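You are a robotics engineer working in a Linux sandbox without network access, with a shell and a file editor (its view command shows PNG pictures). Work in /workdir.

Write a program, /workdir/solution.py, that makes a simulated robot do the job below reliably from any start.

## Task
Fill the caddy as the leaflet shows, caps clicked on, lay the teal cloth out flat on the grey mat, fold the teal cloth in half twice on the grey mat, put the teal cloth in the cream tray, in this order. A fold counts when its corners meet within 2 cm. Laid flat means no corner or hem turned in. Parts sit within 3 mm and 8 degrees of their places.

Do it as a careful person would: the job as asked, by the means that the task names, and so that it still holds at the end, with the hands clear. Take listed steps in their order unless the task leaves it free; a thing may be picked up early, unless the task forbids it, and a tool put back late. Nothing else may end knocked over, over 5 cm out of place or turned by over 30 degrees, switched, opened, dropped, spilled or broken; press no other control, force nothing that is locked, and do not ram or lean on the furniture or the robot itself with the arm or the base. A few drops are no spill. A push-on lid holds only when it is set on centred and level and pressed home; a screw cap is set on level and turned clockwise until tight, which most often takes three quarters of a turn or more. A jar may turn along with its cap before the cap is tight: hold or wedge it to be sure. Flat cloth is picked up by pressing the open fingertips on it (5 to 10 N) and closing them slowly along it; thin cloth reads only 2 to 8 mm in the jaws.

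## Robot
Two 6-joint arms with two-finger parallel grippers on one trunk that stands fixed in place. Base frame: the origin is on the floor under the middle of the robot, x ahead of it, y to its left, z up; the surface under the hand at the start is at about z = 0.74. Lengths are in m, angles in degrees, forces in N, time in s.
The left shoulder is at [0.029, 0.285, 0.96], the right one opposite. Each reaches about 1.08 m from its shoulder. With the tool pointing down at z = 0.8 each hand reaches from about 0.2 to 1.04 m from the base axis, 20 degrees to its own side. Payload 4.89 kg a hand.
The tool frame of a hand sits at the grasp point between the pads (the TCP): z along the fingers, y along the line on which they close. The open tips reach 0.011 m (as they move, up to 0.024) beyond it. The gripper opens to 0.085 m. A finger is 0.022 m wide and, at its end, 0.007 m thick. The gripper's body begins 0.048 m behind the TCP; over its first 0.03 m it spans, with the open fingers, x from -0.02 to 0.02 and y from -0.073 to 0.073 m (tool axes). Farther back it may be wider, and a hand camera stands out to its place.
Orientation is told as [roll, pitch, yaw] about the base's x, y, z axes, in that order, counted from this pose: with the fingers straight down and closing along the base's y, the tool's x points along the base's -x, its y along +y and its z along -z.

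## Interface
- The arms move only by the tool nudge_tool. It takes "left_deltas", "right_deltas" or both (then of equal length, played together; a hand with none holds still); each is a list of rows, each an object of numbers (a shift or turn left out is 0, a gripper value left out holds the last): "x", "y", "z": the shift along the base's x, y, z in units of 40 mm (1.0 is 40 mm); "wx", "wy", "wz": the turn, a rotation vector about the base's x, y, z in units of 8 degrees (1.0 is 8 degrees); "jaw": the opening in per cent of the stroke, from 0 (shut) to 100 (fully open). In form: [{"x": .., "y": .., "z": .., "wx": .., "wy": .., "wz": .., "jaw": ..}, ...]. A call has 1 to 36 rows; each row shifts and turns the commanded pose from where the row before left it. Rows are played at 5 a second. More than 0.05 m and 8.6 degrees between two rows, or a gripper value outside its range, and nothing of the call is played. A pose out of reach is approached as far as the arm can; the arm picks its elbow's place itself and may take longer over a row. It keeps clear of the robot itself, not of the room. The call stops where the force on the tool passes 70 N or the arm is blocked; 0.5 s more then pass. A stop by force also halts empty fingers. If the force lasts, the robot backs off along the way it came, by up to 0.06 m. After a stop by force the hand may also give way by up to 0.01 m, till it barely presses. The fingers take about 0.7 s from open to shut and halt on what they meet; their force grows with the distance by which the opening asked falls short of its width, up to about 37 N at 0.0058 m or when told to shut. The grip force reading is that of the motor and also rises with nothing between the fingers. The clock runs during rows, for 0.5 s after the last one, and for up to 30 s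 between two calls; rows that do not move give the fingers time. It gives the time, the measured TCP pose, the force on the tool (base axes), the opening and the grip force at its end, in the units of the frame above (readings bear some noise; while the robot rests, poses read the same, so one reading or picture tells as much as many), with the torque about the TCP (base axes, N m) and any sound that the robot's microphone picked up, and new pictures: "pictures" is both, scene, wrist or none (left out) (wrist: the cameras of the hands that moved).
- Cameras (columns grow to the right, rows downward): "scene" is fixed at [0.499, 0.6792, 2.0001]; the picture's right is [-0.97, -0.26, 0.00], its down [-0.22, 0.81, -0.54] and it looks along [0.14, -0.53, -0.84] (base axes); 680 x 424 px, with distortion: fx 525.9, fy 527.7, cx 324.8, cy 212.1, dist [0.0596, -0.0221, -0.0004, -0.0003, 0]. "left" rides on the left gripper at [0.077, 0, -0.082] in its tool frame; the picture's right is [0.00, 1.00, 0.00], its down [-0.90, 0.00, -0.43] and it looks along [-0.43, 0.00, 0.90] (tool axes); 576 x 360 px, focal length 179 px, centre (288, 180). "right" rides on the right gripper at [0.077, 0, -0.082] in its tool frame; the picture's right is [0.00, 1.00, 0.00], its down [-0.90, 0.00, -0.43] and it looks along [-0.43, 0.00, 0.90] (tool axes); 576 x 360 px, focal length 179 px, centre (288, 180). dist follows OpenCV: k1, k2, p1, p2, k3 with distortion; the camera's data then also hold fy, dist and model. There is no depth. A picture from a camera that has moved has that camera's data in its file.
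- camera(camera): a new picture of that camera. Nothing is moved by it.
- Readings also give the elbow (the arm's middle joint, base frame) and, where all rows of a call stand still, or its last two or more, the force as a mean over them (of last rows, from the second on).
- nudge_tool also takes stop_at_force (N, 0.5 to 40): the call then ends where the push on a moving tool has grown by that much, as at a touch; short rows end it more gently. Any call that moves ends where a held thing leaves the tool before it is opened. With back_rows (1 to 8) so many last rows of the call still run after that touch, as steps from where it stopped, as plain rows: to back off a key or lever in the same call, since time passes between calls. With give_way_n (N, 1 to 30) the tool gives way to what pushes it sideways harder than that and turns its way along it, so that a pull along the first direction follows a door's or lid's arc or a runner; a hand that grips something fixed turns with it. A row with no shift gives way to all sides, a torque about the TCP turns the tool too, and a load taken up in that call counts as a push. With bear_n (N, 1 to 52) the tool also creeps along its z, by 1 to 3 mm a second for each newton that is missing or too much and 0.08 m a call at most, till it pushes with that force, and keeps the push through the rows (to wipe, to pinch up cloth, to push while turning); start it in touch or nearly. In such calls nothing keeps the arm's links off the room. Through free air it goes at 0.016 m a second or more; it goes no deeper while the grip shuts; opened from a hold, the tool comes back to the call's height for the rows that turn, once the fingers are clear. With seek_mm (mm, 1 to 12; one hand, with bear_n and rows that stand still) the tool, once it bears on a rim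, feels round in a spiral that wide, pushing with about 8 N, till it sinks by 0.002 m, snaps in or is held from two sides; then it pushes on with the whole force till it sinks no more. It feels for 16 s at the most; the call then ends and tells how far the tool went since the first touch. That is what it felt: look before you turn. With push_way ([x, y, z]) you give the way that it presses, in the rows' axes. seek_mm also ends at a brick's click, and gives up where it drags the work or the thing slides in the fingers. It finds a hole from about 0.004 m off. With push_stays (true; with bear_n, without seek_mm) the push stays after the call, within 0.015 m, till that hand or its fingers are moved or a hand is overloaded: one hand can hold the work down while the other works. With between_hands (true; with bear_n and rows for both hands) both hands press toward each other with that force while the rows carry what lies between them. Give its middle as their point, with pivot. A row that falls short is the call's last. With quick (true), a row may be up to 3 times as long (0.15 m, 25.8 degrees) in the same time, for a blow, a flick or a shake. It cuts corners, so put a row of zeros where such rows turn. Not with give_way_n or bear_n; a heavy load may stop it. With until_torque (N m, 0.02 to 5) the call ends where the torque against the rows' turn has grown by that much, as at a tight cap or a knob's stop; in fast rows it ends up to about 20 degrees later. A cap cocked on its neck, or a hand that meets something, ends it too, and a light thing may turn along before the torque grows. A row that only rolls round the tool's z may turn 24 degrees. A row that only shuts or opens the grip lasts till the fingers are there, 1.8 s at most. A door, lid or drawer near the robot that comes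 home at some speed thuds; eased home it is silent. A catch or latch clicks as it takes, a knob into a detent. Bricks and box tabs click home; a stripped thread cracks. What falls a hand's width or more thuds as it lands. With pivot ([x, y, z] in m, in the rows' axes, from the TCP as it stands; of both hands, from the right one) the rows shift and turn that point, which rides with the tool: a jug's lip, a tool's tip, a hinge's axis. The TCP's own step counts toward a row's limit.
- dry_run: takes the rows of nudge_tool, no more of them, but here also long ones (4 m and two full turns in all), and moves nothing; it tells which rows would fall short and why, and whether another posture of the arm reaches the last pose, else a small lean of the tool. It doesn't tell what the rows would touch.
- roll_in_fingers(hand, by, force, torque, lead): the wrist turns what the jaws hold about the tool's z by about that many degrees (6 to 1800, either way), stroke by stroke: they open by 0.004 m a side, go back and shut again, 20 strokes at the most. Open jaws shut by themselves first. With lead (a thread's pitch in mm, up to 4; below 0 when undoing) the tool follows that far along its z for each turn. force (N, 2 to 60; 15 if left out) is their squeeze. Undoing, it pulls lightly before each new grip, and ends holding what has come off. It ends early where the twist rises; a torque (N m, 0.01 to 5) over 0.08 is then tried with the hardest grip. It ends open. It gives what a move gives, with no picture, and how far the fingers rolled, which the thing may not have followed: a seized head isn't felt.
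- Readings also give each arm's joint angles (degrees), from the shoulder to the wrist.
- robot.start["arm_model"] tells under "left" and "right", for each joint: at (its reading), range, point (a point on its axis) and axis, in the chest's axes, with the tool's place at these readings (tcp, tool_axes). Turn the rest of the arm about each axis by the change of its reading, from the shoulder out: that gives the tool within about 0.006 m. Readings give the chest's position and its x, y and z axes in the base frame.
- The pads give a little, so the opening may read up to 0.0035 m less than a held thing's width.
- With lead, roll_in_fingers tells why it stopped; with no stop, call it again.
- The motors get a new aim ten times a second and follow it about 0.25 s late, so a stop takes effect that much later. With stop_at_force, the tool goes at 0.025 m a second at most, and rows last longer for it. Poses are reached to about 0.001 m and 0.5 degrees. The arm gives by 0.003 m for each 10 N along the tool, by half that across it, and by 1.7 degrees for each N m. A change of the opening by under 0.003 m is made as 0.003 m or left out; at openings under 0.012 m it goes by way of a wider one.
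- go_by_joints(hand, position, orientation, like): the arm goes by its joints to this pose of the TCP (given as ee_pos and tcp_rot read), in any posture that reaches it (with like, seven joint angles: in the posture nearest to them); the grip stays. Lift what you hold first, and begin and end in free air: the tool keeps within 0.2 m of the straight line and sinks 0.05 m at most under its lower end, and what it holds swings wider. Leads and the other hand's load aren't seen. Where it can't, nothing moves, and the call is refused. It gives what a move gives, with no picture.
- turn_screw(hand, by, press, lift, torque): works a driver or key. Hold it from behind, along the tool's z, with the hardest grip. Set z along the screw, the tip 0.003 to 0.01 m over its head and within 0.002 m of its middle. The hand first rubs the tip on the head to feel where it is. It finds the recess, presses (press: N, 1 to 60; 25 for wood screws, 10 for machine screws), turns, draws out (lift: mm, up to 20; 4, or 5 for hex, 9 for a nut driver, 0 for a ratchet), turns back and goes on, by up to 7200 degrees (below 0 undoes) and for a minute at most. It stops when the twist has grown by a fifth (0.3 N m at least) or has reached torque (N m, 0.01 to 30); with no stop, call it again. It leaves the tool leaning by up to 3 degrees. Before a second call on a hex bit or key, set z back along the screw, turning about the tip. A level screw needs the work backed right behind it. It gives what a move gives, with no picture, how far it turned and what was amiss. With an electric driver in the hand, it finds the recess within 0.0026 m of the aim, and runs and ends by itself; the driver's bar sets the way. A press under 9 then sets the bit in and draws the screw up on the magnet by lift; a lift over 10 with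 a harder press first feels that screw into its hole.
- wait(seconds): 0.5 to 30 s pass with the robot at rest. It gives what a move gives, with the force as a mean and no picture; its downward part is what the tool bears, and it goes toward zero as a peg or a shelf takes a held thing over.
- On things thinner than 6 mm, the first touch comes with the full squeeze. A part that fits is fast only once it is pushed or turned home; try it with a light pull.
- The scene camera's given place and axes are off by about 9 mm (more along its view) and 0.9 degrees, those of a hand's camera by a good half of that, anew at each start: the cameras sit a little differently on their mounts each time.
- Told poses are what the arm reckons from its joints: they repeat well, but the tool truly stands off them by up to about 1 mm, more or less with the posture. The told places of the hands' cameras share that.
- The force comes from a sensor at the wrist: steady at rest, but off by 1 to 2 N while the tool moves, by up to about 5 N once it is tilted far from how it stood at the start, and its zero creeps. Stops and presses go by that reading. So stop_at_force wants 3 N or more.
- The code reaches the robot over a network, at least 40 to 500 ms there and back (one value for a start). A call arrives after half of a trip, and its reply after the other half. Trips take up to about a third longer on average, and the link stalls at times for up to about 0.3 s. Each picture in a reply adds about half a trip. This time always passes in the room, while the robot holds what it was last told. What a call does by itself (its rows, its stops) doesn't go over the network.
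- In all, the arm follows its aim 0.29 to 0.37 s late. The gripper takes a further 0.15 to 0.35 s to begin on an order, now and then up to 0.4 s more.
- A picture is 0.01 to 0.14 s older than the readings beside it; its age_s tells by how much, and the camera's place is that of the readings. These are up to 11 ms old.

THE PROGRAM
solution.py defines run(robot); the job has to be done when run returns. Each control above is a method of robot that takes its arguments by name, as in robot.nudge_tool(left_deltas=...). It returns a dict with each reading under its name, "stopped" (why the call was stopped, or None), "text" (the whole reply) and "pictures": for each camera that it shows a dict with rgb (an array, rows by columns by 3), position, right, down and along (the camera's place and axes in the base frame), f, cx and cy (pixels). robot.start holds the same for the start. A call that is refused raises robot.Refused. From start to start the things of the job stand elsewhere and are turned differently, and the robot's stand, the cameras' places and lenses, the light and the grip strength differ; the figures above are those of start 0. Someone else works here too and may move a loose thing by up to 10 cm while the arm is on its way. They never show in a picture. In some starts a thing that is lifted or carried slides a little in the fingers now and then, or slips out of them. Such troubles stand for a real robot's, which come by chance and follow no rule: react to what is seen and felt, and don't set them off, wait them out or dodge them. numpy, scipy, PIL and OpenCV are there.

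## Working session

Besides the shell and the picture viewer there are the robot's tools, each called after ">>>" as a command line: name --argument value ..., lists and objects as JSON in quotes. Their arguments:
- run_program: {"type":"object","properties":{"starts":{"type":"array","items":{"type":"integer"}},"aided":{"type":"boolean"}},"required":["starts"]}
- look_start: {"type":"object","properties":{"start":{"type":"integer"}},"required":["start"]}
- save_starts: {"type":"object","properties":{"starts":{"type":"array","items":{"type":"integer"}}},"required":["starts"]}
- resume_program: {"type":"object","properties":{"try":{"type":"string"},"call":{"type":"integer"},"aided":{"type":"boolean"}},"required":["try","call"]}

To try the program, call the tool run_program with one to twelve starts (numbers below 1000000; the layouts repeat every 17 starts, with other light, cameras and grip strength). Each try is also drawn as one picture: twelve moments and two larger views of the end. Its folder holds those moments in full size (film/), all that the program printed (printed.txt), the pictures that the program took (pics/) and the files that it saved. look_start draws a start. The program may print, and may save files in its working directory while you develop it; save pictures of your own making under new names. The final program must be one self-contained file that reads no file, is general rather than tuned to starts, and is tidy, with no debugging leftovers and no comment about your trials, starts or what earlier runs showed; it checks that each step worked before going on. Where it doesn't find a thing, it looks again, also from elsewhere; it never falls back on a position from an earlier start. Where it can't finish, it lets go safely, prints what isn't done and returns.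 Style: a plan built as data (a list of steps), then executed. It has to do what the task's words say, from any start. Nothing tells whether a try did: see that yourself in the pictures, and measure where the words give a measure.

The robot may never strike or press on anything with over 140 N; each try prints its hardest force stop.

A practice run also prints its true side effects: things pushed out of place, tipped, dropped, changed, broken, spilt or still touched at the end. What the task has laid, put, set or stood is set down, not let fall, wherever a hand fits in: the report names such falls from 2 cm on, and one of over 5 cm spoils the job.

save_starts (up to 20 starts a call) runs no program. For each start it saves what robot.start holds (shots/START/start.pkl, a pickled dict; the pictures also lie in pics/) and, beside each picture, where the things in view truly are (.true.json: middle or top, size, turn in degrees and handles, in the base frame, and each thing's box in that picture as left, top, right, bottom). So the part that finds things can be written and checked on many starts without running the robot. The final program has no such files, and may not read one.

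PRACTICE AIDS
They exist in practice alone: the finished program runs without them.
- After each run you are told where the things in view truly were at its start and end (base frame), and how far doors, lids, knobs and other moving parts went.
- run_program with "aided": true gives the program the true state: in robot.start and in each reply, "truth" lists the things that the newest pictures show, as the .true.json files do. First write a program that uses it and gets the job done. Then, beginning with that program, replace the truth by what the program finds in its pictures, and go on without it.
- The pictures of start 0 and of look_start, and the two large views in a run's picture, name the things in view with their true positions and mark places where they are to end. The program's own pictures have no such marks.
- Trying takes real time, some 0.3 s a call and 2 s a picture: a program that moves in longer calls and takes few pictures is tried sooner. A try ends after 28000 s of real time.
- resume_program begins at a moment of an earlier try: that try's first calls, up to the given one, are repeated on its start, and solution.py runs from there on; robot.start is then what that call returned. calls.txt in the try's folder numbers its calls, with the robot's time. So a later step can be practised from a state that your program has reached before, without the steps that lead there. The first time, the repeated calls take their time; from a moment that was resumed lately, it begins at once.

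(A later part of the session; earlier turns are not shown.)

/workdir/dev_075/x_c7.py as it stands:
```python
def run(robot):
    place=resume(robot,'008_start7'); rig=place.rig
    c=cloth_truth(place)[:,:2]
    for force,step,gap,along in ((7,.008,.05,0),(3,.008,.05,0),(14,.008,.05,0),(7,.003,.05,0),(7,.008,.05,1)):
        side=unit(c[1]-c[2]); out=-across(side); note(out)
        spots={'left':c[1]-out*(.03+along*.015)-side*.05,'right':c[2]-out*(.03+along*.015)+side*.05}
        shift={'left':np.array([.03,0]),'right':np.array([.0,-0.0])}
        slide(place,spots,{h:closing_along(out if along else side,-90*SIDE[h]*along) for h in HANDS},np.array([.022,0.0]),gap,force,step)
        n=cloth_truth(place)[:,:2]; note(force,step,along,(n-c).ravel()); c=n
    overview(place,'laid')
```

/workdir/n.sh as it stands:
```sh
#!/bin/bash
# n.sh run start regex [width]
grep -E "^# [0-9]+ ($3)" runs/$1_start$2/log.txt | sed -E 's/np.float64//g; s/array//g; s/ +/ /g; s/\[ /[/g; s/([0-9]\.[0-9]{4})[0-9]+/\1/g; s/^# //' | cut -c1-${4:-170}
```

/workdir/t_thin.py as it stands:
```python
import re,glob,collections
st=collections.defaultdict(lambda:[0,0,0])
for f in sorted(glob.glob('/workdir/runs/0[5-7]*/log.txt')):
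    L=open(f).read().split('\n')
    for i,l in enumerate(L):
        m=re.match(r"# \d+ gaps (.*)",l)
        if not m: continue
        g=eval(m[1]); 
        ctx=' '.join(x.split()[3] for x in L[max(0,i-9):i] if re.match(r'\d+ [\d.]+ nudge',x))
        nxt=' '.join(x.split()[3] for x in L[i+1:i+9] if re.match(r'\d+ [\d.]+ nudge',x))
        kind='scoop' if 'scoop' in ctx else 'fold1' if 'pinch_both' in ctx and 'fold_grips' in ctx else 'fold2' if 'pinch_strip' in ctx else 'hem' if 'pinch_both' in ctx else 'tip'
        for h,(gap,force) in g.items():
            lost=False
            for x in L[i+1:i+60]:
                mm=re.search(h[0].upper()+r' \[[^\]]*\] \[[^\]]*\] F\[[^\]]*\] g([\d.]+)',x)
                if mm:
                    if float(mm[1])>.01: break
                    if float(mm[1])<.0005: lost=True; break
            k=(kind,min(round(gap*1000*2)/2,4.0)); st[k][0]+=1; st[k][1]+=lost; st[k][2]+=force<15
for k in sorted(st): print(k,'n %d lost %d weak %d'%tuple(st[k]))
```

```bash
cd /workdir; cat > t_ix.py <<'E'
import re,glob,numpy as np,itertools
def err(l): return np.array([[float(v) for v in m] for m in re.findall(r'\((-?\d+), (-?\d+), (?:np.float64\()?(-?[\d.]+)',l)])
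Z=[]
for f in sorted(glob.glob('/workdir/runs/0[5-7]*/log.txt')):
    run=f.split('/')[3]
    if run<'055' or run>'072': continue
    seq=[]; last=''
    for l in open(f):
        if not l.startswith('# '): continue
        w=l.split(); k=w[2] if len(w)>2 else ''
        if k=='TRUE':
            last=w[3]
            if last=='laid' and float(w[4])>.083:
                z=np.array(re.findall(r'\[([^\]]*)\]',l)[1].split(),int); Z.append(z); seq.append(str(z.tolist()).replace(' ',''))
        elif k=='curl': seq.append(w[3][0]+w[4])
        elif k=='ERR' and last=='fold2':
            c=err(l); s=max(np.linalg.norm(a-b) for a,b in itertools.combinations(c,2)); seq.append(f'=> {s:.0f} '+str(c.astype(int).tolist()).replace(' ',''))
    if seq: print(run,*seq)
Z=np.array(Z); print((Z>5).mean(0))
E
python3 t_ix.py | cut -c1-330
```

```text
055_start100 [1,9,1,1] l-5.3 r-3.2 => 16 [[-3,3,8],[-5,2,3],[-2,-7,1],[10,3,1]] => 16 [[-3,3,8],[-5,2,3],[-2,-7,1],[10,3,1]] => 16 [[4,-1,9],[-7,3,3],[-4,-6,1],[8,4,1]] => 25 [[8,-11,8],[-6,9,3],[-9,1,1],[7,2,1]] => 26 [[8,-13,8],[-6,9,4],[-9,1,1],[6,3,1]] => 27 [[7,-14,8],[-5,10,3],[-9,1,1],[6,3,1]] => 34 [[11,-19,12],[-6,10,7]
055_start101 [13,7,1,6] l8.7 r5.6 [12,4,1,7] => 24 [[1,-3,19],[5,-4,1],[0,-4,2],[-5,12,1]] => 24 [[1,-3,19],[5,-4,1],[0,-4,2],[-5,12,1]] => 26 [[6,-4,19],[3,-3,1],[-2,-4,2],[-6,11,1]] => 25 [[8,-1,19],[2,0,1],[-1,-4,2],[-9,5,1]] => 27 [[9,-2,19],[2,0,1],[-2,-4,1],[-9,6,1]] => 25 [[8,-1,19],[2,0,1],[-1,-4,1],[-9,5,1]] => 26 [[10,
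055_start102 [17,1,2,1] l13.8 r-2.9 [7,1,2,1] l-3.5 r-3.5 => 12 [[-1,6,1],[-1,1,5],[7,-3,1],[-4,-5,2]] => 12 [[-1,6,1],[-1,1,5],[7,-3,1],[-4,-5,2]] => 12 [[-1,6,1],[-1,1,5],[7,-3,1],[-5,-4,2]] => 13 [[-6,3,1],[3,4,7],[6,0,1],[-3,-7,2]] => 13 [[-6,2,1],[3,4,7],[6,0,1],[-3,-6,2]] => 16 [[-6,2,1],[3,5,8],[7,0,1],[-3,-8,2]] => 20 [[
055_start103 [1,12,1,1] l-2.4 r7.2 [1,12,1,1]
055_start104 [12,1,1,1] l9.6 r-1.6 [12,1,1,1] => 16 [[7,2,1],[0,3,9],[-4,-6,10],[-4,1,1]] => 16 [[7,2,1],[0,3,9],[-4,-6,10],[-4,1,1]] => 16 [[7,2,1],[1,3,8],[-5,-6,9],[-4,1,1]] => 16 [[6,-1,1],[3,2,9],[-7,-3,10],[-3,2,1]] => 16 [[6,-1,1],[4,1,9],[-7,-2,10],[-3,2,1]] => 16 [[6,-1,1],[4,2,9],[-7,-2,10],[-3,2,2]] => 16 [[6,-2,3],[3
055_start105 [5,9,8,1] l7.2 r7.7 [2,11,6,1] l5.6 r8.3 [3,10,6,1]
055_start106 [1,1,1,6] l4.8 r-2.0 [2,1,1,6]
055_start95 [3,7,6,15] l4.9 r5.4 [3,7,5,14]
055_start96 [1,10,1,1] [1,10,1,1] l2.6 r-1.9 [1,10,1,1] => 18 [[-5,-8,2],[-5,8,1],[2,5,7],[8,-5,1]] => 18 [[-5,-8,2],[-5,8,1],[2,5,7],[8,-5,1]] => 22 [[-7,-9,1],[-6,7,1],[5,7,9],[7,-5,1]] => 29 [[-4,-12,2],[-8,1,1],[7,14,7],[5,-3,1]] => 30 [[-4,-13,2],[-9,1,1],[7,14,7],[5,-3,1]] => 30 [[-4,-13,2],[-8,1,1],[7,15,7],[5,-3,1]] => 3
055_start97 [7,1,1,1] l4.8 r-4.2 [7,1,1,1] [7,1,1,1] l-0.0 r3.3 => 18 [[-2,3,17],[-4,-3,15],[-1,-2,3],[7,1,1]] => 18 [[-2,3,17],[-4,-3,15],[-1,-2,3],[7,1,1]] => 18 [[2,2,16],[-6,-1,15],[-3,-1,2],[6,0,1]] => 20 [[10,-3,17],[-5,1,16],[-5,1,4],[0,1,3]] => 20 [[9,-3,17],[-4,1,16],[-5,1,4],[0,1,3]] => 18 [[9,-3,16],[-4,1,15],[-4,1,4]
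055_start98 [4,1,1,17] [3,1,1,16] l-8.4 r12.7 => 16 [[-1,-2,3],[0,4,14],[-3,1,12],[5,-4,1]] => 16 [[-1,-2,3],[0,4,14],[-3,1,12],[5,-4,1]] => 16 [[-1,-2,3],[-1,4,14],[-3,1,12],[5,-4,1]] => 16 [[0,-2,3],[-2,3,14],[-3,0,12],[6,-1,1]] => 15 [[-1,-1,3],[-2,3,14],[-3,0,12],[5,-1,1]] => 16 [[0,-2,3],[-3,3,13],[-3,0,12],[6,-1,1]] => 16 
055_start99 [1,4,3,5] l3.9 r2.5 [1,3,3,5]
069_start108 [5,1,1,11] l7.2 r3.7 [4,1,1,11]
069_start109 [11,5,1,1] l-4.8 r9.6 [12,5,1,1] => 17 [[9,0,1],[-2,-4,2],[-6,6,5],[-2,-1,6]] => 17 [[9,0,1],[-2,-4,2],[-6,6,5],[-2,-1,6]] => 18 [[9,-2,1],[-4,-5,2],[-7,6,5],[2,1,6]] => 18 [[9,-1,1],[-3,-6,2],[-8,5,5],[1,2,6]] => 18 [[9,-1,1],[-3,-6,2],[-8,4,5],[1,2,6]] => 19 [[10,-1,1],[-3,-6,2],[-8,4,6],[1,3,6]] => 19 [[9,-3,3],[
069_start112 [5,6,6,1] [1,1,1,1] l-1.8 r-0.6 => 13 [[7,3,1],[-1,3,1],[-4,-2,7],[-2,-3,8]] => 13 [[7,3,1],[-1,3,1],[-4,-2,7],[-2,-3,8]] => 12 [[5,2,1],[-1,3,2],[-4,-2,7],[-1,-3,8]] => 10 [[4,2,1],[-1,3,2],[-3,-3,7],[0,-3,8]] => 10 [[4,2,1],[-1,3,2],[-3,-3,7],[0,-2,8]] => 11 [[4,3,1],[-1,3,1],[-3,-3,7],[0,-3,9]] => 11 [[5,3,21],[1
069_start114 [1,11,1,1] l8.1 r-1.5 [1,11,1,1] => 22 [[8,0,1],[-2,-7,16],[-4,9,1],[-3,-2,1]] => 22 [[8,0,1],[-2,-7,16],[-4,9,1],[-3,-2,1]] => 23 [[6,-2,1],[-1,-6,17],[-2,10,1],[-3,-2,1]] => 24 [[7,-2,1],[0,-6,18],[-4,10,1],[-2,-2,1]] => 25 [[7,-2,1],[0,-7,18],[-5,10,1],[-2,-2,1]] => 23 [[7,-1,1],[-1,-7,17],[-4,10,2],[-2,-2,1]] =>
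069_start116 [1,2,12,18] l9.2 r-2.7 [4,1,1,1] l-4.1 r2.6 => 143 [[-7,63,1],[25,-76,4],[-17,-34,1],[-1,48,2]]
069_start117 [2,1,2,1] l-5.8 r-2.9 => 138 [[-3,50,1],[27,-85,2],[-15,-2,1],[-8,38,1]]
069_start118 [3,2,1,6] l1.4 r0.5 => 15 [[-4,-2,6],[10,1,1],[-3,-2,1],[-3,2,1]] => 15 [[-4,-2,6],[10,1,1],[-3,-2,1],[-3,2,1]] => 9 [[-1,0,7],[6,-2,1],[-3,-2,1],[-1,3,1]] => 9 [[-1,-1,7],[6,0,1],[-3,-3,1],[-2,3,1]] => 9 [[-1,0,7],[5,0,1],[-3,-3,1],[-1,3,1]] => 11 [[-2,-1,7],[7,0,1],[-3,-2,1],[-2,3,1]] => 12 [[-3,0,9],[7,-1,3],[-3,
069_start120 [8,11,1,1] l8.6 r7.0 [9,11,2,1] => 23 [[6,0,1],[3,-7,17],[-8,8,4],[0,0,2]] => 23 [[6,0,1],[3,-7,17],[-8,8,4],[0,0,2]]
069_start122 [16,1,8,1] l12.5 r10.1
070_start125 [12,1,1,3] [14,1,1,4] l-3.0 r-1.0 => 13 [[3,2,6],[-5,0,8],[-4,-4,8],[6,1,1]] => 13 [[3,2,6],[-5,0,8],[-4,-4,8],[6,1,1]] [1,15,12,1] l11.9 r-2.1 [1,15,12,1] l11.6 r-1.6 [11,1,1,4] l5.1 r0.5 [10,1,1,4] => 18 [[-2,-2,4],[-4,0,13],[-2,2,13],[9,1,1]] => 18 [[-2,-2,4],[-4,0,13],[-2,2,13],[9,1,1]]
070_start128 [1,1,1,1] l-1.0 r-2.0 [1,1,1,1] [3,1,1,1] l-2.7 r3.7 [4,1,1,1] [7,1,10,3] l7.6 r7.2 [1,10,6,3] l7.1 r-1.2 [1,10,6,3] => 17 [[8,2,1],[-1,-2,15],[-5,2,2],[-3,-1,1]] => 17 [[8,2,1],[-1,-2,15],[-5,2,2],[-3,-1,1]]
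070_start129 [1,1,4,1] l-3.6 r3.4 [1,1,4,1] => 18 [[-5,6,11],[3,-3,1],[-6,3,2],[7,-6,10]] => 18 [[-5,6,11],[3,-3,1],[-6,3,2],[7,-6,10]] [1,9,4,11] l3.9 r5.9 [1,8,4,11] => 13 [[-1,-3,2],[6,2,1],[-3,-2,9],[-2,4,1]] => 13 [[-1,-3,2],[6,2,1],[-3,-2,9],[-2,4,1]]
070_start130 [1,11,9,8] l6.2 r6.5 [1,9,13,3] l11.2 r7.6 [1,9,13,3] l11.0 r7.8 [3,1,1,1] l-7.5 r1.5 => 17 [[6,-2,1],[0,10,1],[-4,-1,7],[-1,-6,8]] [1,1,6,2] l4.9 r-2.6 [1,1,5,2] => 14 [[-3,5,1],[7,-5,1],[0,-2,8],[-5,1,2]] => 14 [[-3,5,1],[7,-5,1],[0,-2,8],[-5,1,2]]
070_start131 [2,5,1,5] [1,5,1,4] l1.6 r2.9 => 12 [[-4,5,6],[-1,-2,10],[5,-2,1],[0,-1,3]] => 12 [[-4,5,6],[-1,-2,10],[5,-2,1],[0,-1,3]] [6,1,5,2] l4.9 r0.0 [6,1,4,2] => 16 [[-2,-6,12],[-4,-2,9],[0,6,6],[7,2,1]] => 16 [[-2,-6,12],[-4,-2,9],[0,6,6],[7,2,1]]
070_start134 [5,11,11,9] l6.7 r3.7 [1,11,7,9] l-2.1 r6.6 [1,11,6,9] => 23 [[-4,-7,11],[-5,-3,5],[-3,2,6],[12,7,1]] => 23 [[-4,-7,11],[-5,-3,5],[-3,2,6],[12,7,1]] [1,3,1,1] l0.0 r7.2 [1,3,1,1] => 20 [[-2,3,13],[12,-3,7],[-2,-1,1],[-7,1,12]] => 20 [[-2,3,13],[12,-3,7],[-2,-1,1],[-7,1,12]]
070_start135 [6,1,1,1] l2.7 r-1.4 [8,1,1,1] [6,1,1,3] l0.0 r4.3 => 10 [[6,2,1],[-3,-2,1],[-2,0,4],[-1,-1,7]] => 10 [[6,2,1],[-3,-2,1],[-2,0,4],[-1,-1,7]]
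070_start136 [2,1,1,1] [1,1,1,1] l-2.7 r-0.5 [1,1,1,1] => 12 [[-5,3,2],[0,-4,5],[7,1,1],[-1,-1,1]] [1,1,9,12] l-3.4 r10.9 => 18 [[-3,-4,5],[-4,7,5],[1,4,3],[5,-8,1]] => 18 [[-3,-4,5],[-4,7,5],[1,4,3],[5,-8,1]]
070_start137 [8,11,8,9] l5.4 r3.9 [8,11,8,9] l5.8 r3.9 [8,11,8,9] l6.3 r3.9 [7,11,6,8] l6.8 r2.0 [1,12,10,3] l9.0 r6.0 [1,1,3,1] [1,1,4,1] l0.0 r9.1 [1,1,4,1] => 39 [[-5,8,6],[20,-14,2],[-5,-4,1],[-10,11,4]] => 39 [[-5,8,6],[20,-14,2],[-5,-4,1],[-10,11,4]]
070_start138 [1,1,1,1] l-2.1 r-1.7 [2,1,1,2] l-0.0 r-1.6 => 20 [[9,5,1],[-3,0,1],[-8,-4,5],[1,-1,7]] => 20 [[9,5,1],[-3,0,1],[-8,-4,5],[1,-1,7]] [2,1,1,1] l-2.1 r-1.7 => 15 [[8,1,1],[-1,3,2],[-6,0,5],[-2,-5,6]] => 15 [[8,1,1],[-1,3,2],[-6,0,5],[-2,-5,6]]
070_start139 [1,1,1,2] l-2.2 r-0.5 => 16 [[-1,5,2],[-5,2,11],[1,-2,9],[5,-6,1]] => 16 [[-1,5,2],[-5,2,11],[1,-2,9],[5,-6,1]] [18,1,7,2] l15.1 r7.1 [18,1,7,2] l14.8 r7.9 [1,13,2,1] l-2.8 r9.9 [1,13,3,1] => 17 [[-1,-5,1],[5,-5,1],[0,0,7],[-4,10,1]] => 17 [[-1,-5,1],[5,-5,1],[0,0,7],[-4,10,1]]
[0.3125     0.375      0.28125    0.23958333]
```

```bash
cd /workdir; sed -n '/^# 528 strip/,/^# 539 UNPINCH/p' runs/075_start141/log.txt | cut -c1-260; echo; ./n.sh 075 150 'strip|foldedge|gaps|UNPINCH' | sed -n '8,18p'; awk '$1>=436 && $1<=444' runs/075_start150/log.txt | cut -c1-260;  echo; ./n.sh 075 154 'quad|strip|foldedge|gaps|UNPINCH|END' | sed -n '6,18p'; awk '$1>=383 && $1<=402' runs/075_start154/log.txt | cut -c1-260; grep -h -A12 foldedge runs/07[05]*/log.txt | grep -E 'gaps' | sed 's/.*gaps//; s/np.float64//g' | sort | tr '\n' ' ' | sed "s/'left': //g; s/'right': //g"
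```

```text
# 528 strip [0.1477 0.2915 0.1494 0.2938] 72.2 bared [6.5  8.75 3.  ] ends [4.275 0.925]
# 528 ERR [(0, 0, np.float64(-742.0)), (0, 0, np.float64(-742.0)), (0, 0, np.float64(-742.0)), (0, 0, np.float64(-742.0))]
529 953.8 nudge fly<look_along  L [0.6902, -0.0528, 0.8509] [-0.2, -0.2, -17.6] F[-0.5, 0.07, 0.04] g0.0851 0.1 R [0.9086, -0.1226, 0.8508] [-0.2, 0.1, 162.2] F[-0.76, 0.91, -0.01] g0.0847 0.1 
530  camer look_along<pinch_strip left 
531  camer look_along<pinch_strip right 
# 531 foldedge 5.5 147.6
532 957.9 nudge fly<fold_grips  L [0.8563, 0.0941, 0.8782] [0.3, -30.2, -107.7] F[-0.5, -0.2, -0.1] g0.0851 0.0 R [0.7742, -0.1649, 0.8757] [0.0, 0.1, 72.3] F[-0.4, 0.7, 0.1] g0.0847 0.0 
533 960.5 nudge fly<press_on  L [0.8375, 0.0325, 0.8021] [-0.3, -29.5, -107.6] F[-0.1, -0.1, 0.3] g0.0464 0.2 R [0.7926, -0.1053, 0.7992] [0.1, -0.1, 72.4] F[-0.5, 0.8, 0.4] g0.046 0.0 
534 962.2 nudge shift<press_on  L [0.8374, 0.0324, 0.7714] [0.1, -30.1, -107.8] F[-0.3, -0.3, 0.7] g0.0464 0.0 R [0.7929, -0.1062, 0.7698] [0.1, -0.1, 72.4] F[-1.2, 0.8, 0.5] g0.046 0.1 
535 964.0 nudge press_on<pinch  L [0.8378, 0.0323, 0.7673] [0.0, -30.2, -107.7] F[-0.88, -0.09, 5.57] g0.0464 1.0 R [0.7931, -0.1059, 0.7652] [0.1, -0.3, 72.4] F[-1.67, -0.11, 6.14] g0.0464 1.4 
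536 967.1 nudge pinch<pinch_strip  L [0.8365, 0.0329, 0.7696] [-0.2, -30.2, -107.6] F[-5.2, 1.97, 9.19] g0.0132 2.7 R [0.7926, -0.1056, 0.768] [-0.1, -0.4, 72.3] F[-1.43, 0.94, 9.13] g0.0123 2.3 
537 969.0 nudge set_gap<lift_grip  L [0.8374, 0.0331, 0.7686] [0.1, -30.2, -107.8] F[-2.77, 2.14, 6.01] g0.0 33.5 R [0.7934, -0.1057, 0.7678] [-0.1, -0.4, 72.3] F[-1.25, 1.15, 7.33] g0.0068 26.0 
538 970.3 nudge shift<lift_grip  L [0.837, 0.0319, 0.7821] [0.2, -30.2, -107.9] F[-0.35, 0.12, 0.31] g0.0 34.2 R [0.7928, -0.1063, 0.7794] [0.0, -0.1, 72.4] F[-0.57, 0.6, -0.12] g0.0024 6.4 stopped in row 4 (left hand): the held thing left the tool; the comman
539 971.7 nudge shift<lift_grip  L [0.8375, 0.033, 0.7847] [0.2, -30.3, -107.9] F[-0.37, 0.35, -0.35] g0.0 33.6 R [0.7933, -0.1055, 0.7834] [0.0, -0.1, 72.3] F[-0.31, 0.74, -0.17] g0.0024 6.1 
# 539 gaps {'left': (0.0, 33.6), 'right': (0.0024, 6.1)}
# 539 UNPINCH

434 strip [0.1509 0.2946 0.1512 0.3054] 68.6 bared [9.5 8.75 4. ] ends [7.9655 0. ]
437 foldedge 10.8 144.7
444 gaps {'left': (0.0, 0.0), 'right': (0.0068, 22.6)}
444 UNPINCH
452 strip [0.1505 0.2655 0.148 0.2823] 70.4 bared [10.5 8.5001 10.5 ] ends [6.05 1.075]
455 foldedge 15.2 139.3
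463 gaps {'left': (0.0024, 34.0), 'right': (0.0027, 33.4)}
463 UNPINCH
482 gaps {'left': (0.0024, 34.0)}
496 gaps {'right': (0.0024, 4.5)}
516 gaps {'right': (0.002, 9.5)}
436  camer look_along<pinch_strip left 
437  camer look_along<pinch_strip right 
438 770.2 nudge fly<fold_grips  L [0.7761, 0.1918, 0.8773] [0.1, -30.3, -111.7] F[1.3, -2.5, -0.5] g0.0852 0.0 R [0.6763, -0.0607, 0.8758] [-0.1, -0.1, 68.3] F[0.3, -0.6, -0.3] g0.0848 0.0 
439 771.8 nudge fly<press_on  L [0.7515, 0.1305, 0.8025] [-0.2, -29.8, -111.0] F[1.4, -2.2, -0.3] g0.0461 0.2 R [0.6996, -0.0013, 0.7992] [0.1, 0.2, 68.9] F[0.6, -0.6, 0.7] g0.0461 0.1 
440 773.4 nudge shift<press_on  L [0.7514, 0.1316, 0.7714] [-0.3, -29.8, -111.5] F[2.3, -3.0, 0.2] g0.0461 0.1 R [0.6997, -0.0011, 0.7684] [0.1, 0.2, 68.4] F[0.7, -0.3, 0.5] g0.0461 0.1 
441 775.3 nudge press_on<pinch  L [0.752, 0.1313, 0.7675] [-0.1, -29.8, -111.6] F[0.36, -2.67, 5.89] g0.0467 2.3 R [0.7002, -0.0008, 0.7666] [0.0, 0.0, 68.4] F[-0.81, -1.13, 6.69] g0.0464 2.0 
442 778.3 nudge pinch<pinch_strip  L [0.7543, 0.1309, 0.7696] [0.8, -29.8, -111.9] F[6.38, -4.01, 8.32] g0.0124 3.0 R [0.7008, -0.0005, 0.7693] [0.1, -0.1, 68.4] F[-0.84, -0.17, 9.23] g0.0121 2.5 
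443 784.2 nudge set_gap<lift_grip  L [0.7522, 0.1316, 0.7689] [0.3, -30.2, -111.6] F[0.91, -2.69, 10.62] g0.0003 6.6 R [0.7001, -0.0005, 0.7694] [-0.1, -0.2, 68.3] F[0.01, 0.3, 7.57] g0.0077 25.9 
444 785.8 nudge shift<lift_grip  L [0.7512, 0.1313, 0.78] [0.0, -30.1, -111.5] F[2.04, -2.64, -0.78] g0.0 0.0 R [0.6997, -0.0008, 0.7816] [-0.1, 0.0, 68.3] F[0.57, -0.3, 0.02] g0.0068 22.6 

338 quad [0.2958 0.2946 0.2964 0.289 ] 0.0034 [0.0019 0.0031 0.0029 0.0047] 1.5 -1 [-0.0267 -0.0012]
355 gaps {'left': (0.0023, 36.8), 'right': (0.0029, 6.8)}
365 strip [0.1468 0.2919 0.1575 0.2959] 72.6 bared [0. 0. 0.] ends [2.35 1.5 ]
374 strip [0.1461 0.2947 0.1547 0.2954] 70.7 bared [3.5 8.2709 9. ] ends [4.5 2.168]
382 strip [0.1451 0.2948 0.156 0.2986] 70.3 bared [8.5 7. 5.5] ends [7.125 1.7672]
385 foldedge 8.3 146.9
392 gaps {'left': (0.0032, 10.3), 'right': (0.0023, 7.0)}
402 quad [0.1737 0.1583 0.154 0.1456] 0.0026 [0.0102 0.0137 0.0028 0.0004] 0.5 4 [-0.0603 0.0519]
402 END Lost('the second fold is askew')
407 quad [0.1739 0.1589 0.1538 0.1453] 0.0029 [0.0099 0.0144 0.0028 0.0016] 0.1 3 [-0.0605 0.0514]
416 gaps {'left': (0.0036, 36.3)}
434 gaps {'right': (0.0029, 11.8)}
452 gaps {'left': (0.0023, 5.8)}
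383 738.7 nudge fly<look_along  L [0.7395, -0.0582, 0.8507] [0.0, 0.1, -19.6] F[-0.77, -0.11, -0.23] g0.0851 0.1 R [0.9507, -0.1376, 0.8515] [-6.2, 7.8, 159.9] F[-0.58, -1.36, -0.42] g0.0848 0.0 
384  camer look_along<pinch_strip left 
385  camer look_along<pinch_strip right 
386 743.4 nudge fly<fold_grips  L [0.9103, 0.0853, 0.8788] [5.8, -30.1, -112.6] F[-0.5, 0.5, 0.0] g0.0851 0.1 R [0.8204, -0.172, 0.876] [-0.3, 0.1, 70.6] F[0.2, -0.4, -0.3] g0.0848 0.0 
387 745.2 nudge fly<press_on  L [0.8887, 0.0219, 0.8017] [0.2, -29.9, -109.8] F[-0.2, 1.1, -0.8] g0.0464 0.0 R [0.8414, -0.1131, 0.7994] [0.2, 0.2, 70.1] F[-0.7, -0.6, 0.2] g0.0461 0.0 
388 747.0 nudge shift<press_on  L [0.8909, 0.0228, 0.7719] [0.1, -29.9, -109.7] F[-0.6, 0.3, 0.1] g0.0464 0.1 R [0.8416, -0.1131, 0.7688] [-0.1, -0.4, 70.6] F[-0.6, -0.6, 0.4] g0.0461 0.0 
389 749.0 nudge press_on<pinch  L [0.8905, 0.0228, 0.7676] [0.2, -30.0, -109.8] F[-0.36, -0.11, 5.28] g0.0468 1.6 R [0.8416, -0.113, 0.7648] [-0.1, -0.5, 70.6] F[-1.23, -1.13, 6.03] g0.0461 1.0 
390 751.4 nudge pinch<pinch_strip  L [0.8922, 0.0226, 0.7697] [0.8, -29.9, -110.0] F[2.37, -0.74, 9.25] g0.0124 3.6 R [0.8412, -0.1121, 0.7677] [-0.1, -0.4, 70.4] F[-2.72, 0.23, 9.72] g0.0115 2.7 
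391 757.3 nudge set_gap<lift_grip  L [0.892, 0.0229, 0.7698] [0.6, -30.3, -109.8] F[2.13, -0.88, 9.18] g0.0036 11.5 R [0.8413, -0.1122, 0.7677] [-0.1, -0.4, 70.5] F[-2.75, 0.76, 7.8] g0.0068 23.2 
392 759.1 nudge shift<lift_grip  L [0.8905, 0.0229, 0.7799] [0.0, -30.2, -109.6] F[-0.64, -0.19, -0.38] g0.0032 10.3 R [0.8409, -0.1131, 0.7791] [-0.2, -0.2, 70.4] F[-1.04, -0.65, 0.56] g0.0023 7.0 
393 761.9 nudge shift<carry  L [0.8875, 0.025, 0.9328] [11.2, -30.2, -115.2] F[-0.3, 0.1, -0.4] g0.0032 9.8 R [0.8419, -0.1129, 0.9313] [0.1, -0.2, 70.4] F[-0.1, -0.7, -0.4] g0.0023 6.9 
394 764.1 nudge shift<carry  L [0.7913, 0.0343, 0.9278] [0.3, -30.3, -100.2] F[-0.4, 0.6, -0.2] g0.0032 10.1 R [0.7675, -0.1082, 0.9256] [0.0, 0.1, 80.2] F[0.1, -0.9, -0.2] g0.0023 6.2 
395 766.2 nudge shift<carry  L [0.6936, 0.0435, 0.9284] [0.0, -30.0, -89.9] F[-0.5, 0.3, -0.9] g0.0032 10.2 R [0.6939, -0.1021, 0.9255] [-0.2, 0.0, 90.1] F[0.0, -0.3, -0.2] g0.0023 6.5 
396 770.4 nudge sweep<lay_doubled  L [0.8506, 0.0437, 0.7985] [-5.7, -29.6, -87.2] F[-0.8, -0.1, -0.2] g0.0032 10.4 R [0.8496, -0.1025, 0.7955] [5.3, -0.1, 90.0] F[-0.8, -0.1, 0.0] g0.0023 6.4 
397 772.9 nudge sweep<lay_doubled  L [0.8879, 0.0446, 0.7793] [-18.4, -33.6, -79.4] F[-0.1, -1.3, 0.0] g0.0032 10.6 R [0.8895, -0.1115, 0.7809] [16.4, -23.9, 83.2] F[-0.3, 2.6, -1.4] g0.0023 7.0 
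398 774.5 nudge set_gap<release  L [0.8881, 0.0449, 0.7793] [-18.4, -33.6, -79.4] F[-0.37, -0.39, -0.22] g0.0259 0.0 R [0.8895, -0.1115, 0.7808] [16.4, -23.9, 83.2] F[-0.05, 1.23, -1.2] g0.0265 0.1 
399 776.1 nudge shift<release  L [0.8996, 0.0738, 0.8186] [-18.4, -33.6, -79.3] F[-0.5, 0.3, -0.6] g0.0259 0.1 R [0.9006, -0.1325, 0.8231] [16.4, -23.9, 83.1] F[-0.4, 0.7, -1.1] g0.0265 0.1 
400 780.5 nudge fly<overview  L [0.8216, 0.0243, 0.9998] [0.0, -0.1, 0.0] F[-1.06, 0.54, -0.34] g0.0851 0.0 R [0.824, -0.1955, 1.0004] [0.2, -0.1, 0.1] F[-0.53, -0.83, -0.29] g0.0851 0.1 
401  camer overview<folded_twice left 
402  camer overview<folded_twice right 
 {(0.0, 0.0), (0.0068, 22.6)}  {(0.0, 33.6), (0.0024, 6.1)}  {(0.0, 34.1), (0.0024, 41.9)}  {(0.0023, 36.1), (0.0016, 35.4)}  {(0.0024, 34.0), (0.0027, 33.4)}  {(0.0025, 41.1), (0.002, 41.4)}  {(0.0027, 33.8), (0.0015, 34.0)}  {(0.0028, 35.6), (0.002, 12.9)}  {(0.0029, 43.8), (0.0015, 43.8)}  {(0.0031, 28.4), (0.002, 27.5)}  {(0.0031, 31.5), (0.0019, 11.5)}  {(0.0031, 40.7), (0.0025, 40.8)}  {(0.0032, 10.3), (0.0023, 7.0)}  {(0.0032, 35.7), (0.0071, 15.2)}  {(0.0032, 7.4), (0.0016, 25.0)}  {(0.0035, 10.3), (0.0016, 36.3)}  {(0.0035, 11.9), (0.002, 16.2)}  {(0.0035, 25.4), (0.0016, 24.3)}  {(0.0035, 27.5), (0.0023, 4.0)}  {(0.0036, 1.8), (0.0019, 7.6)}  {(0.0036, 15.0), (0.0016, 42.2)}  {(0.0036, 22.7), (0.0021, 23.2)}  {(0.0036, 35.5), (0.0032, 3.3)}  {(0.0036, 4.7), (0.0016, 37.8)}  {(0.0036, 9.2), (0.0024, 4.4)}  {(0.0037, 10.4), (0.002, 8.4)}  {(0.004, 12.7), (0.002, 6.8)}  {(0.004, 8.0), (0.002, 42.9)}  {(0.0041, 6.7), (0.002, 3.9)}  {(0.0043, 4.0), (0.0019, 9.3)}  {(0.0043, 4.8), (0.002, 6.9)}  {(0.0043, 4.9), (0.0015, 35.7)}  {(0.0044, 4.4), (0.0032, 12.3)}  {(0.0044, 4.6), (0.002, 6.6)}  {(0.0044, 6.1), (0.0017, 35.6)}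  {(0.0044, 7.0), (0.0016, 35.3)}  {(0.0048, 6.0), (0.0017, 40.3)}  {(0.0048, 6.4), (0.002, 10.1)}  {(0.0048, 7.0), (0.0023, 8.0)}  {(0.006, 3.9), (0.0024, 3.9)} 
```

```bash
cd /workdir; cat dev/c_rig.py dev/e_room.py; python3 t_thin.py | tail -30; grep -E '^# [0-9]+ (gaps|END)' runs/075_start152/log.txt | grep -B1 END; awk '$1>=574 && $1<=582' runs/075_start152/log.txt | cut -c1-250
```

```text
# ---------------------------------------------------------------- moving the arms

Pose = namedtuple("Pose", "position axes gap", defaults=(None, None))
ROW_SHIFT, ROW_TURN, MOST_ROWS = 0.04, 8.0, 36


class Rig:
    """The robot, driven by absolute poses."""

    def __init__(self, robot):
        self.robot = robot
        self.reply = robot.start
        self.snaps = 0
        self.cameras = {name: Camera() for name in HANDS + ("scene",)}
        self.models = {hand: ArmModel(robot.start["arm_model"][hand], robot.start["chest position"],
                                      robot.start["chest axes"]) for hand in HANDS}

    def position(self, hand):
        return np.array(self.reply[hand + "_ee_pos"], float)

    def axes(self, hand):
        return Rotation.from_euler("xyz", self.reply[hand + "_tcp_rot"], degrees=True).as_matrix() @ FINGERS_DOWN

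    def gap(self, hand):
        return self.reply[hand + "_finger_gap"]

    def force(self, hand):
        return np.array(self.reply.get(hand + "_mean force", self.reply[hand + "_contact_force"]), float)

    def reaches(self, hand, position, axes):
        model = self.models[hand]
        return model.solve(np.asarray(position), axes, model.zero) is not None

    def leaning(self, hand, positions, axes, level=False):
        """The axes, leant away from the shoulder no more than it takes to reach all the positions.

        With level, both finger tips stay equally high."""
        positions = np.atleast_2d(positions)
        hinge = at(-across(unit(positions.mean(0)[:2] - self.models[hand].points[0, :2])), 0)
        if level:
            hinge = axes[:, 1] * np.sign(hinge @ axes[:, 1])
        for degrees in range(0, 56, 5):
            leant = turn(hinge * degrees) @ axes
            if all(self.reaches(hand, p, leant) for p in positions):
                return leant
        return self.leaning(hand, positions, axes) if level else leant

    def yaw(self, hand):
        return wrap(bearing(self.axes(hand)[:, 1]) - 90)

    def rows(self, paths, step, still):
        """Rows that take each hand through its poses; the hands pass their n-th poses together."""
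        now = {hand: Pose(self.position(hand), self.axes(hand), self.gap(hand)) for hand in paths}
        rows = {hand: [] for hand in paths}
        for k in range(max(map(len, paths.values()))):
            legs = {}
            for hand, path in paths.items():
                goal, here = path[min(k, len(path) - 1)], now[hand]
                now[hand] = Pose(*(old if new is None else new for old, new in zip(here, goal)))
                legs[hand] = (now[hand].position - here.position, self.twist(here.axes, now[hand].axes), goal.gap)
            count = max(1, *(int(np.ceil(max(np.linalg.norm(shift) / step, np.linalg.norm(twist) / ROW_TURN) - 1e-6))
                             for shift, twist, _ in legs.values()))
            for hand, (shift, twist, gap) in legs.items():
                row = dict(zip(("x", "y", "z", "wx", "wy", "wz"),
                               (np.r_[shift / ROW_SHIFT, twist / ROW_TURN] / count).tolist()))
                if gap is not None:
                    row["jaw"] = float(np.clip(100 * gap / STROKE, 0, 100))
                rows[hand] += [dict(row) for _ in range(count)]
        return {hand: rows[hand] + [{} for _ in range(still)] for hand in paths}

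    @staticmethod
    def twist(start, goal):
        """The turn between two tool attitudes that doesn't pass the end of the wrist's range."""
        vector = rotvec(goal @ start.T)
        change = bearing(-goal[:, 0]) - bearing(-start[:, 0])
        if abs(change) > 170 and change * vector[2] < 0 and np.linalg.norm(vector) > 90:
            return vector - 360 * unit(vector)
        return vector

    def play(self, rows, **options):
        count = len(next(iter(rows.values())))
        for first in range(0, count, MOST_ROWS):
            part = {hand + "_deltas": own[first:first + MOST_ROWS] for hand, own in rows.items()}
            self.reply = self.robot.nudge_tool(**part, **options)
            self.snaps += any(sound in str(self.reply.get("heard")) for sound in ("snap", "click"))
            if self.reply["stopped"] or "out of reach" in self.reply["text"]:
                return False
        return True

    def move(self, step=ROW_SHIFT, still=0, options=None, **paths):
        """Moves hands through poses (one or a list each); False if the robot stopped on the way."""
        paths = {hand: [path] if isinstance(path, Pose) else path for hand, path in paths.items()}
        return self.play(self.rows(paths, step, still), **(options or {}))

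    def go(self, hand, *poses, step=ROW_SHIFT, still=0, **options):
        return self.move(step, still, options, **{hand: list(poses)})

    def felt_leave(self):
        return "left the tool" in (self.reply["stopped"] or "")

    def shift(self, step=ROW_SHIFT, still=0, **poses):
        """Moves hands to one pose each, also past a stop for something that left the fingers."""
        for _ in range(4):
            arrived = self.move(step, still, **poses)
            if arrived or not self.felt_leave():
                return arrived
        return False

    def set_gap(self, **gaps):
        rows = {hand: [{"jaw": float(np.clip(100 * gap / STROKE, 0, 100))}] for hand, gap in gaps.items()}
        if not self.play(rows):
            self.play(rows)

    def view(self, name, picture):
        return View(picture, self.cameras[name], self.gap(name) if name in HANDS else None)

    def look(self, name):
        return self.view(name, self.robot.camera(camera=name)["pictures"][name])


# ---------------------------------------------------------------- the workplace

TRAVEL_Z = 0.93


class Workplace:
    """The robot and what it knows of the table."""

    def __init__(self, robot):
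        self.rig = Rig(robot)
        self.mat = self.table = self.caddy = self.tray = None
        self.hold = self.free_corner = None
        self.standing, self.lying, self.placed = {}, {}, {}

    def spot(self, ahead, left):
        """A point of the table, counted from the middle of the mat."""
        return self.mat.centre + frame(self.mat.yaw) @ [ahead, left]

    def grid(self, cell):
        corners = np.array([self.spot(x, y) for x in (self.table.low[0], self.table.high[0])
                            for y in (self.table.low[1], self.table.high[1])])
        return Grid(corners.min(0), corners.max(0), cell)

    def hover(self, hand, xy, z, yaw=0.0, gap=STROKE, lean=(0.0, 0.0)):
        return Pose(at(xy, z), self.rig.leaning(hand, at(xy, z), down(yaw, lean)), gap)

    def travel(self, hand, pose, height=TRAVEL_Z):
        """The way to a pose over everything that stands on the table."""
        here, goal = self.rig.position(hand), pose.position
        if dist(here[:2], goal[:2]) < 0.01:
            return [pose]
        way = []
        if here[2] < height - 0.01:
            way.append(Pose(at(here, height), self.rig.leaning(hand, at(here, height), self.rig.axes(hand))))
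        if goal[2] < height - 0.01:
            way.append(Pose(at(goal, height), self.rig.leaning(hand, at(goal, height), pose.axes), pose.gap))
        return way + [pose]

    def fly(self, height=TRAVEL_Z, still=0, **poses):
        for _ in range(3):
            paths = {hand: self.travel(hand, pose, height) for hand, pose in poses.items()}
            if self.rig.move(still=still, **paths) or not self.rig.felt_leave():
                return

    def look_from(self, hand, pose, height=TRAVEL_Z):
        self.fly(height, 1, **{hand: pose})
        return self.rig.look(hand)

    def parked(self, hand, gap=STROKE):
        return self.hover(hand, self.spot(-0.17, 0.38 * SIDE[hand]), 1.0, gap=gap)


def get_bearings(place):
    """Finds the mat and the table, and learns on the mat's edges how the hand cameras sit."""
    rig = place.rig
    views = [rig.view(name, picture) for name, picture in rig.robot.start["pictures"].items()]
    for ahead in (0.45, 0.6, 0.7):
        place.mat = find_mat(views)
        if place.mat:
            break
        rig.move(still=1, **{hand: place.hover(hand, (ahead, 0.25 * SIDE[hand]), 1.1) for hand in HANDS})
        views = [rig.look(name) for name in rig.cameras]
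    if not place.mat:
        raise Failed("the grey mat is not to be seen")

    views, mats = {hand: [] for hand in HANDS}, {}
    for shift in (0.0, 0.03, -0.04):
        for ahead, out, z, yaw, lean in ((-0.04, 0.17, 1.0, 0, 0), (-0.04, 0.17, 0.94, 75, 0), (0.0, 0.17, 0.89, 0, -20),
                                         (-0.04, 0.17, 0.94, -75, 0), (-0.1, 0.3, 0.98, 0, -10)):
            rig.move(still=2, **{hand: place.hover(hand, place.spot(ahead + shift, out * SIDE[hand]), z, yaw * SIDE[hand],
                                                   lean=(lean, 0)) for hand in HANDS})
            for hand in HANDS:
                views[hand].append(rig.look(hand))
        place.mat = find_mat(views["left"] + views["right"]) or place.mat
        mats = {hand: calibrate(rig.cameras[hand], views[hand], place.mat) for hand in HANDS}
        if all(mats.values()):
            place.mat = Square(*np.array([np.mean(values, 0) for values in zip(*mats.values())], object))
            place.table = find_table(views["left"] + views["right"], place.mat)
            note(place.mat, place.table[1:], [rig.cameras[h].mount for h in HANDS])  #DEV
            return
    raise Failed("the hand cameras can't be lined up on the mat")


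('fold1', 2.0) n 7 lost 0 weak 1
('fold1', 2.5) n 43 lost 0 weak 12
('fold1', 3.0) n 19 lost 0 weak 19
('fold2', 0.0) n 3 lost 3 weak 1
('fold2', 1.5) n 5 lost 0 weak 0
('fold2', 2.0) n 7 lost 0 weak 4
('fold2', 2.5) n 7 lost 0 weak 3
('fold2', 3.0) n 2 lost 0 weak 1
('fold2', 3.5) n 6 lost 0 weak 4
('fold2', 4.0) n 6 lost 0 weak 5
('hem', 0.0) n 2 lost 0 weak 0
('hem', 0.5) n 1 lost 0 weak 1
('hem', 1.5) n 2 lost 0 weak 0
('hem', 2.0) n 20 lost 0 weak 0
('hem', 2.5) n 120 lost 0 weak 63
('hem', 3.0) n 32 lost 0 weak 26
('hem', 3.5) n 9 lost 0 weak 6
('hem', 4.0) n 8 lost 0 weak 3
('scoop', 2.0) n 8 lost 0 weak 0
('scoop', 2.5) n 7 lost 0 weak 0
('scoop', 3.0) n 6 lost 0 weak 2
('scoop', 3.5) n 5 lost 0 weak 0
('scoop', 4.0) n 26 lost 0 weak 8
('tip', 0.0) n 4 lost 0 weak 1
('tip', 1.5) n 16 lost 1 weak 1
('tip', 2.0) n 75 lost 0 weak 18
('tip', 2.5) n 234 lost 0 weak 103
('tip', 3.0) n 122 lost 0 weak 89
('tip', 3.5) n 46 lost 0 weak 27
('tip', 4.0) n 68 lost 0 weak 37
# 579 gaps {'left': (0.002, 36.9), 'right': (0.0013, 8.0)}
# 582 END Lost('the cloth slipped from the fingers')
--
# 1156 gaps {'left': (0.0013, 11.0), 'right': (0.0023, 37.4)}
# 1160 END Lost('the cloth slipped from the fingers')
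574 947.2 nudge fly<press_on  L [0.4658, 0.1442, 0.8] [0.1, 0.1, -90.3] F[0.1, 0.8, -0.1] g0.0396 0.1 R [0.4637, -0.1093, 0.8004] [0.3, -0.1, 89.4] F[-0.7, 1.0, 0.4] g0.0403 0.2 
575 948.7 nudge shift<press_on  L [0.4658, 0.1441, 0.7697] [-0.1, 0.1, -90.8] F[0.0, 0.2, 0.3] g0.0396 0.1 R [0.4635, -0.1104, 0.7697] [-0.2, 0.1, 89.4] F[-0.4, 1.1, 0.6] g0.0403 0.1 
576 950.3 nudge press_on<pinch  L [0.466, 0.144, 0.7658] [0.0, 0.2, -90.8] F[-1.45, 0.52, 5.68] g0.0399 1.1 R [0.4639, -0.11, 0.766] [-0.2, 0.2, 89.4] F[-0.78, -0.13, 5.58] g0.0403 0.0 
577 952.6 nudge pinch<pinch_both  L [0.4668, 0.1437, 0.7676] [0.2, 0.0, -90.8] F[-1.01, 0.21, 9.23] g0.0129 2.4 R [0.464, -0.1096, 0.7678] [-0.2, -0.3, 89.5] F[-1.87, 1.21, 9.17] g0.0125 2.0 
578 954.4 nudge set_gap<lift_grip  L [0.4666, 0.1436, 0.7677] [-0.3, 0.2, -90.8] F[-1.1, 0.45, 7.9] g0.002 38.0 R [0.4641, -0.1095, 0.768] [-0.3, 0.0, 89.5] F[-0.38, 1.78, 5.89] g0.0073 30.3 
579 955.9 nudge shift<lift_grip  L [0.4663, 0.1437, 0.7805] [-0.2, 0.2, -90.8] F[-0.33, 0.29, -0.89] g0.002 36.9 R [0.4636, -0.1098, 0.7813] [-0.1, 0.0, 89.5] F[-1.03, 0.79, 0.63] g0.0013 8.0 
580 958.5 nudge shift<carry  L [0.4665, 0.1434, 0.9306] [-0.2, 0.2, -90.8] F[0.2, 0.4, -0.5] g0.002 37.4 R [0.4632, -0.1097, 0.9312] [-0.1, 0.0, 89.2] F[-0.8, 0.9, 0.9] g0.0013 8.5 
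581 960.5 nudge shift<carry  L [0.4096, 0.1745, 0.9263] [0.5, -0.3, -53.9] F[-0.5, -0.2, -0.6] g0.002 37.8 R [0.5578, -0.0319, 0.9253] [0.4, 0.1, 125.6] F[-0.2, 0.5, 1.1] g0.0 0.1 stopped in row 8 (right hand): the held thing left the tool; the comma
582 961.5 nudge shift<carry  L [0.4093, 0.1735, 0.9253] [0.1, 0.1, -54.5] F[0.1, -0.5, -0.4] g0.002 37.7 R [0.5578, -0.0317, 0.9254] [-0.1, -0.2, 125.7] F[-0.9, 0.6, 0.9] g0.0 0.1 
```

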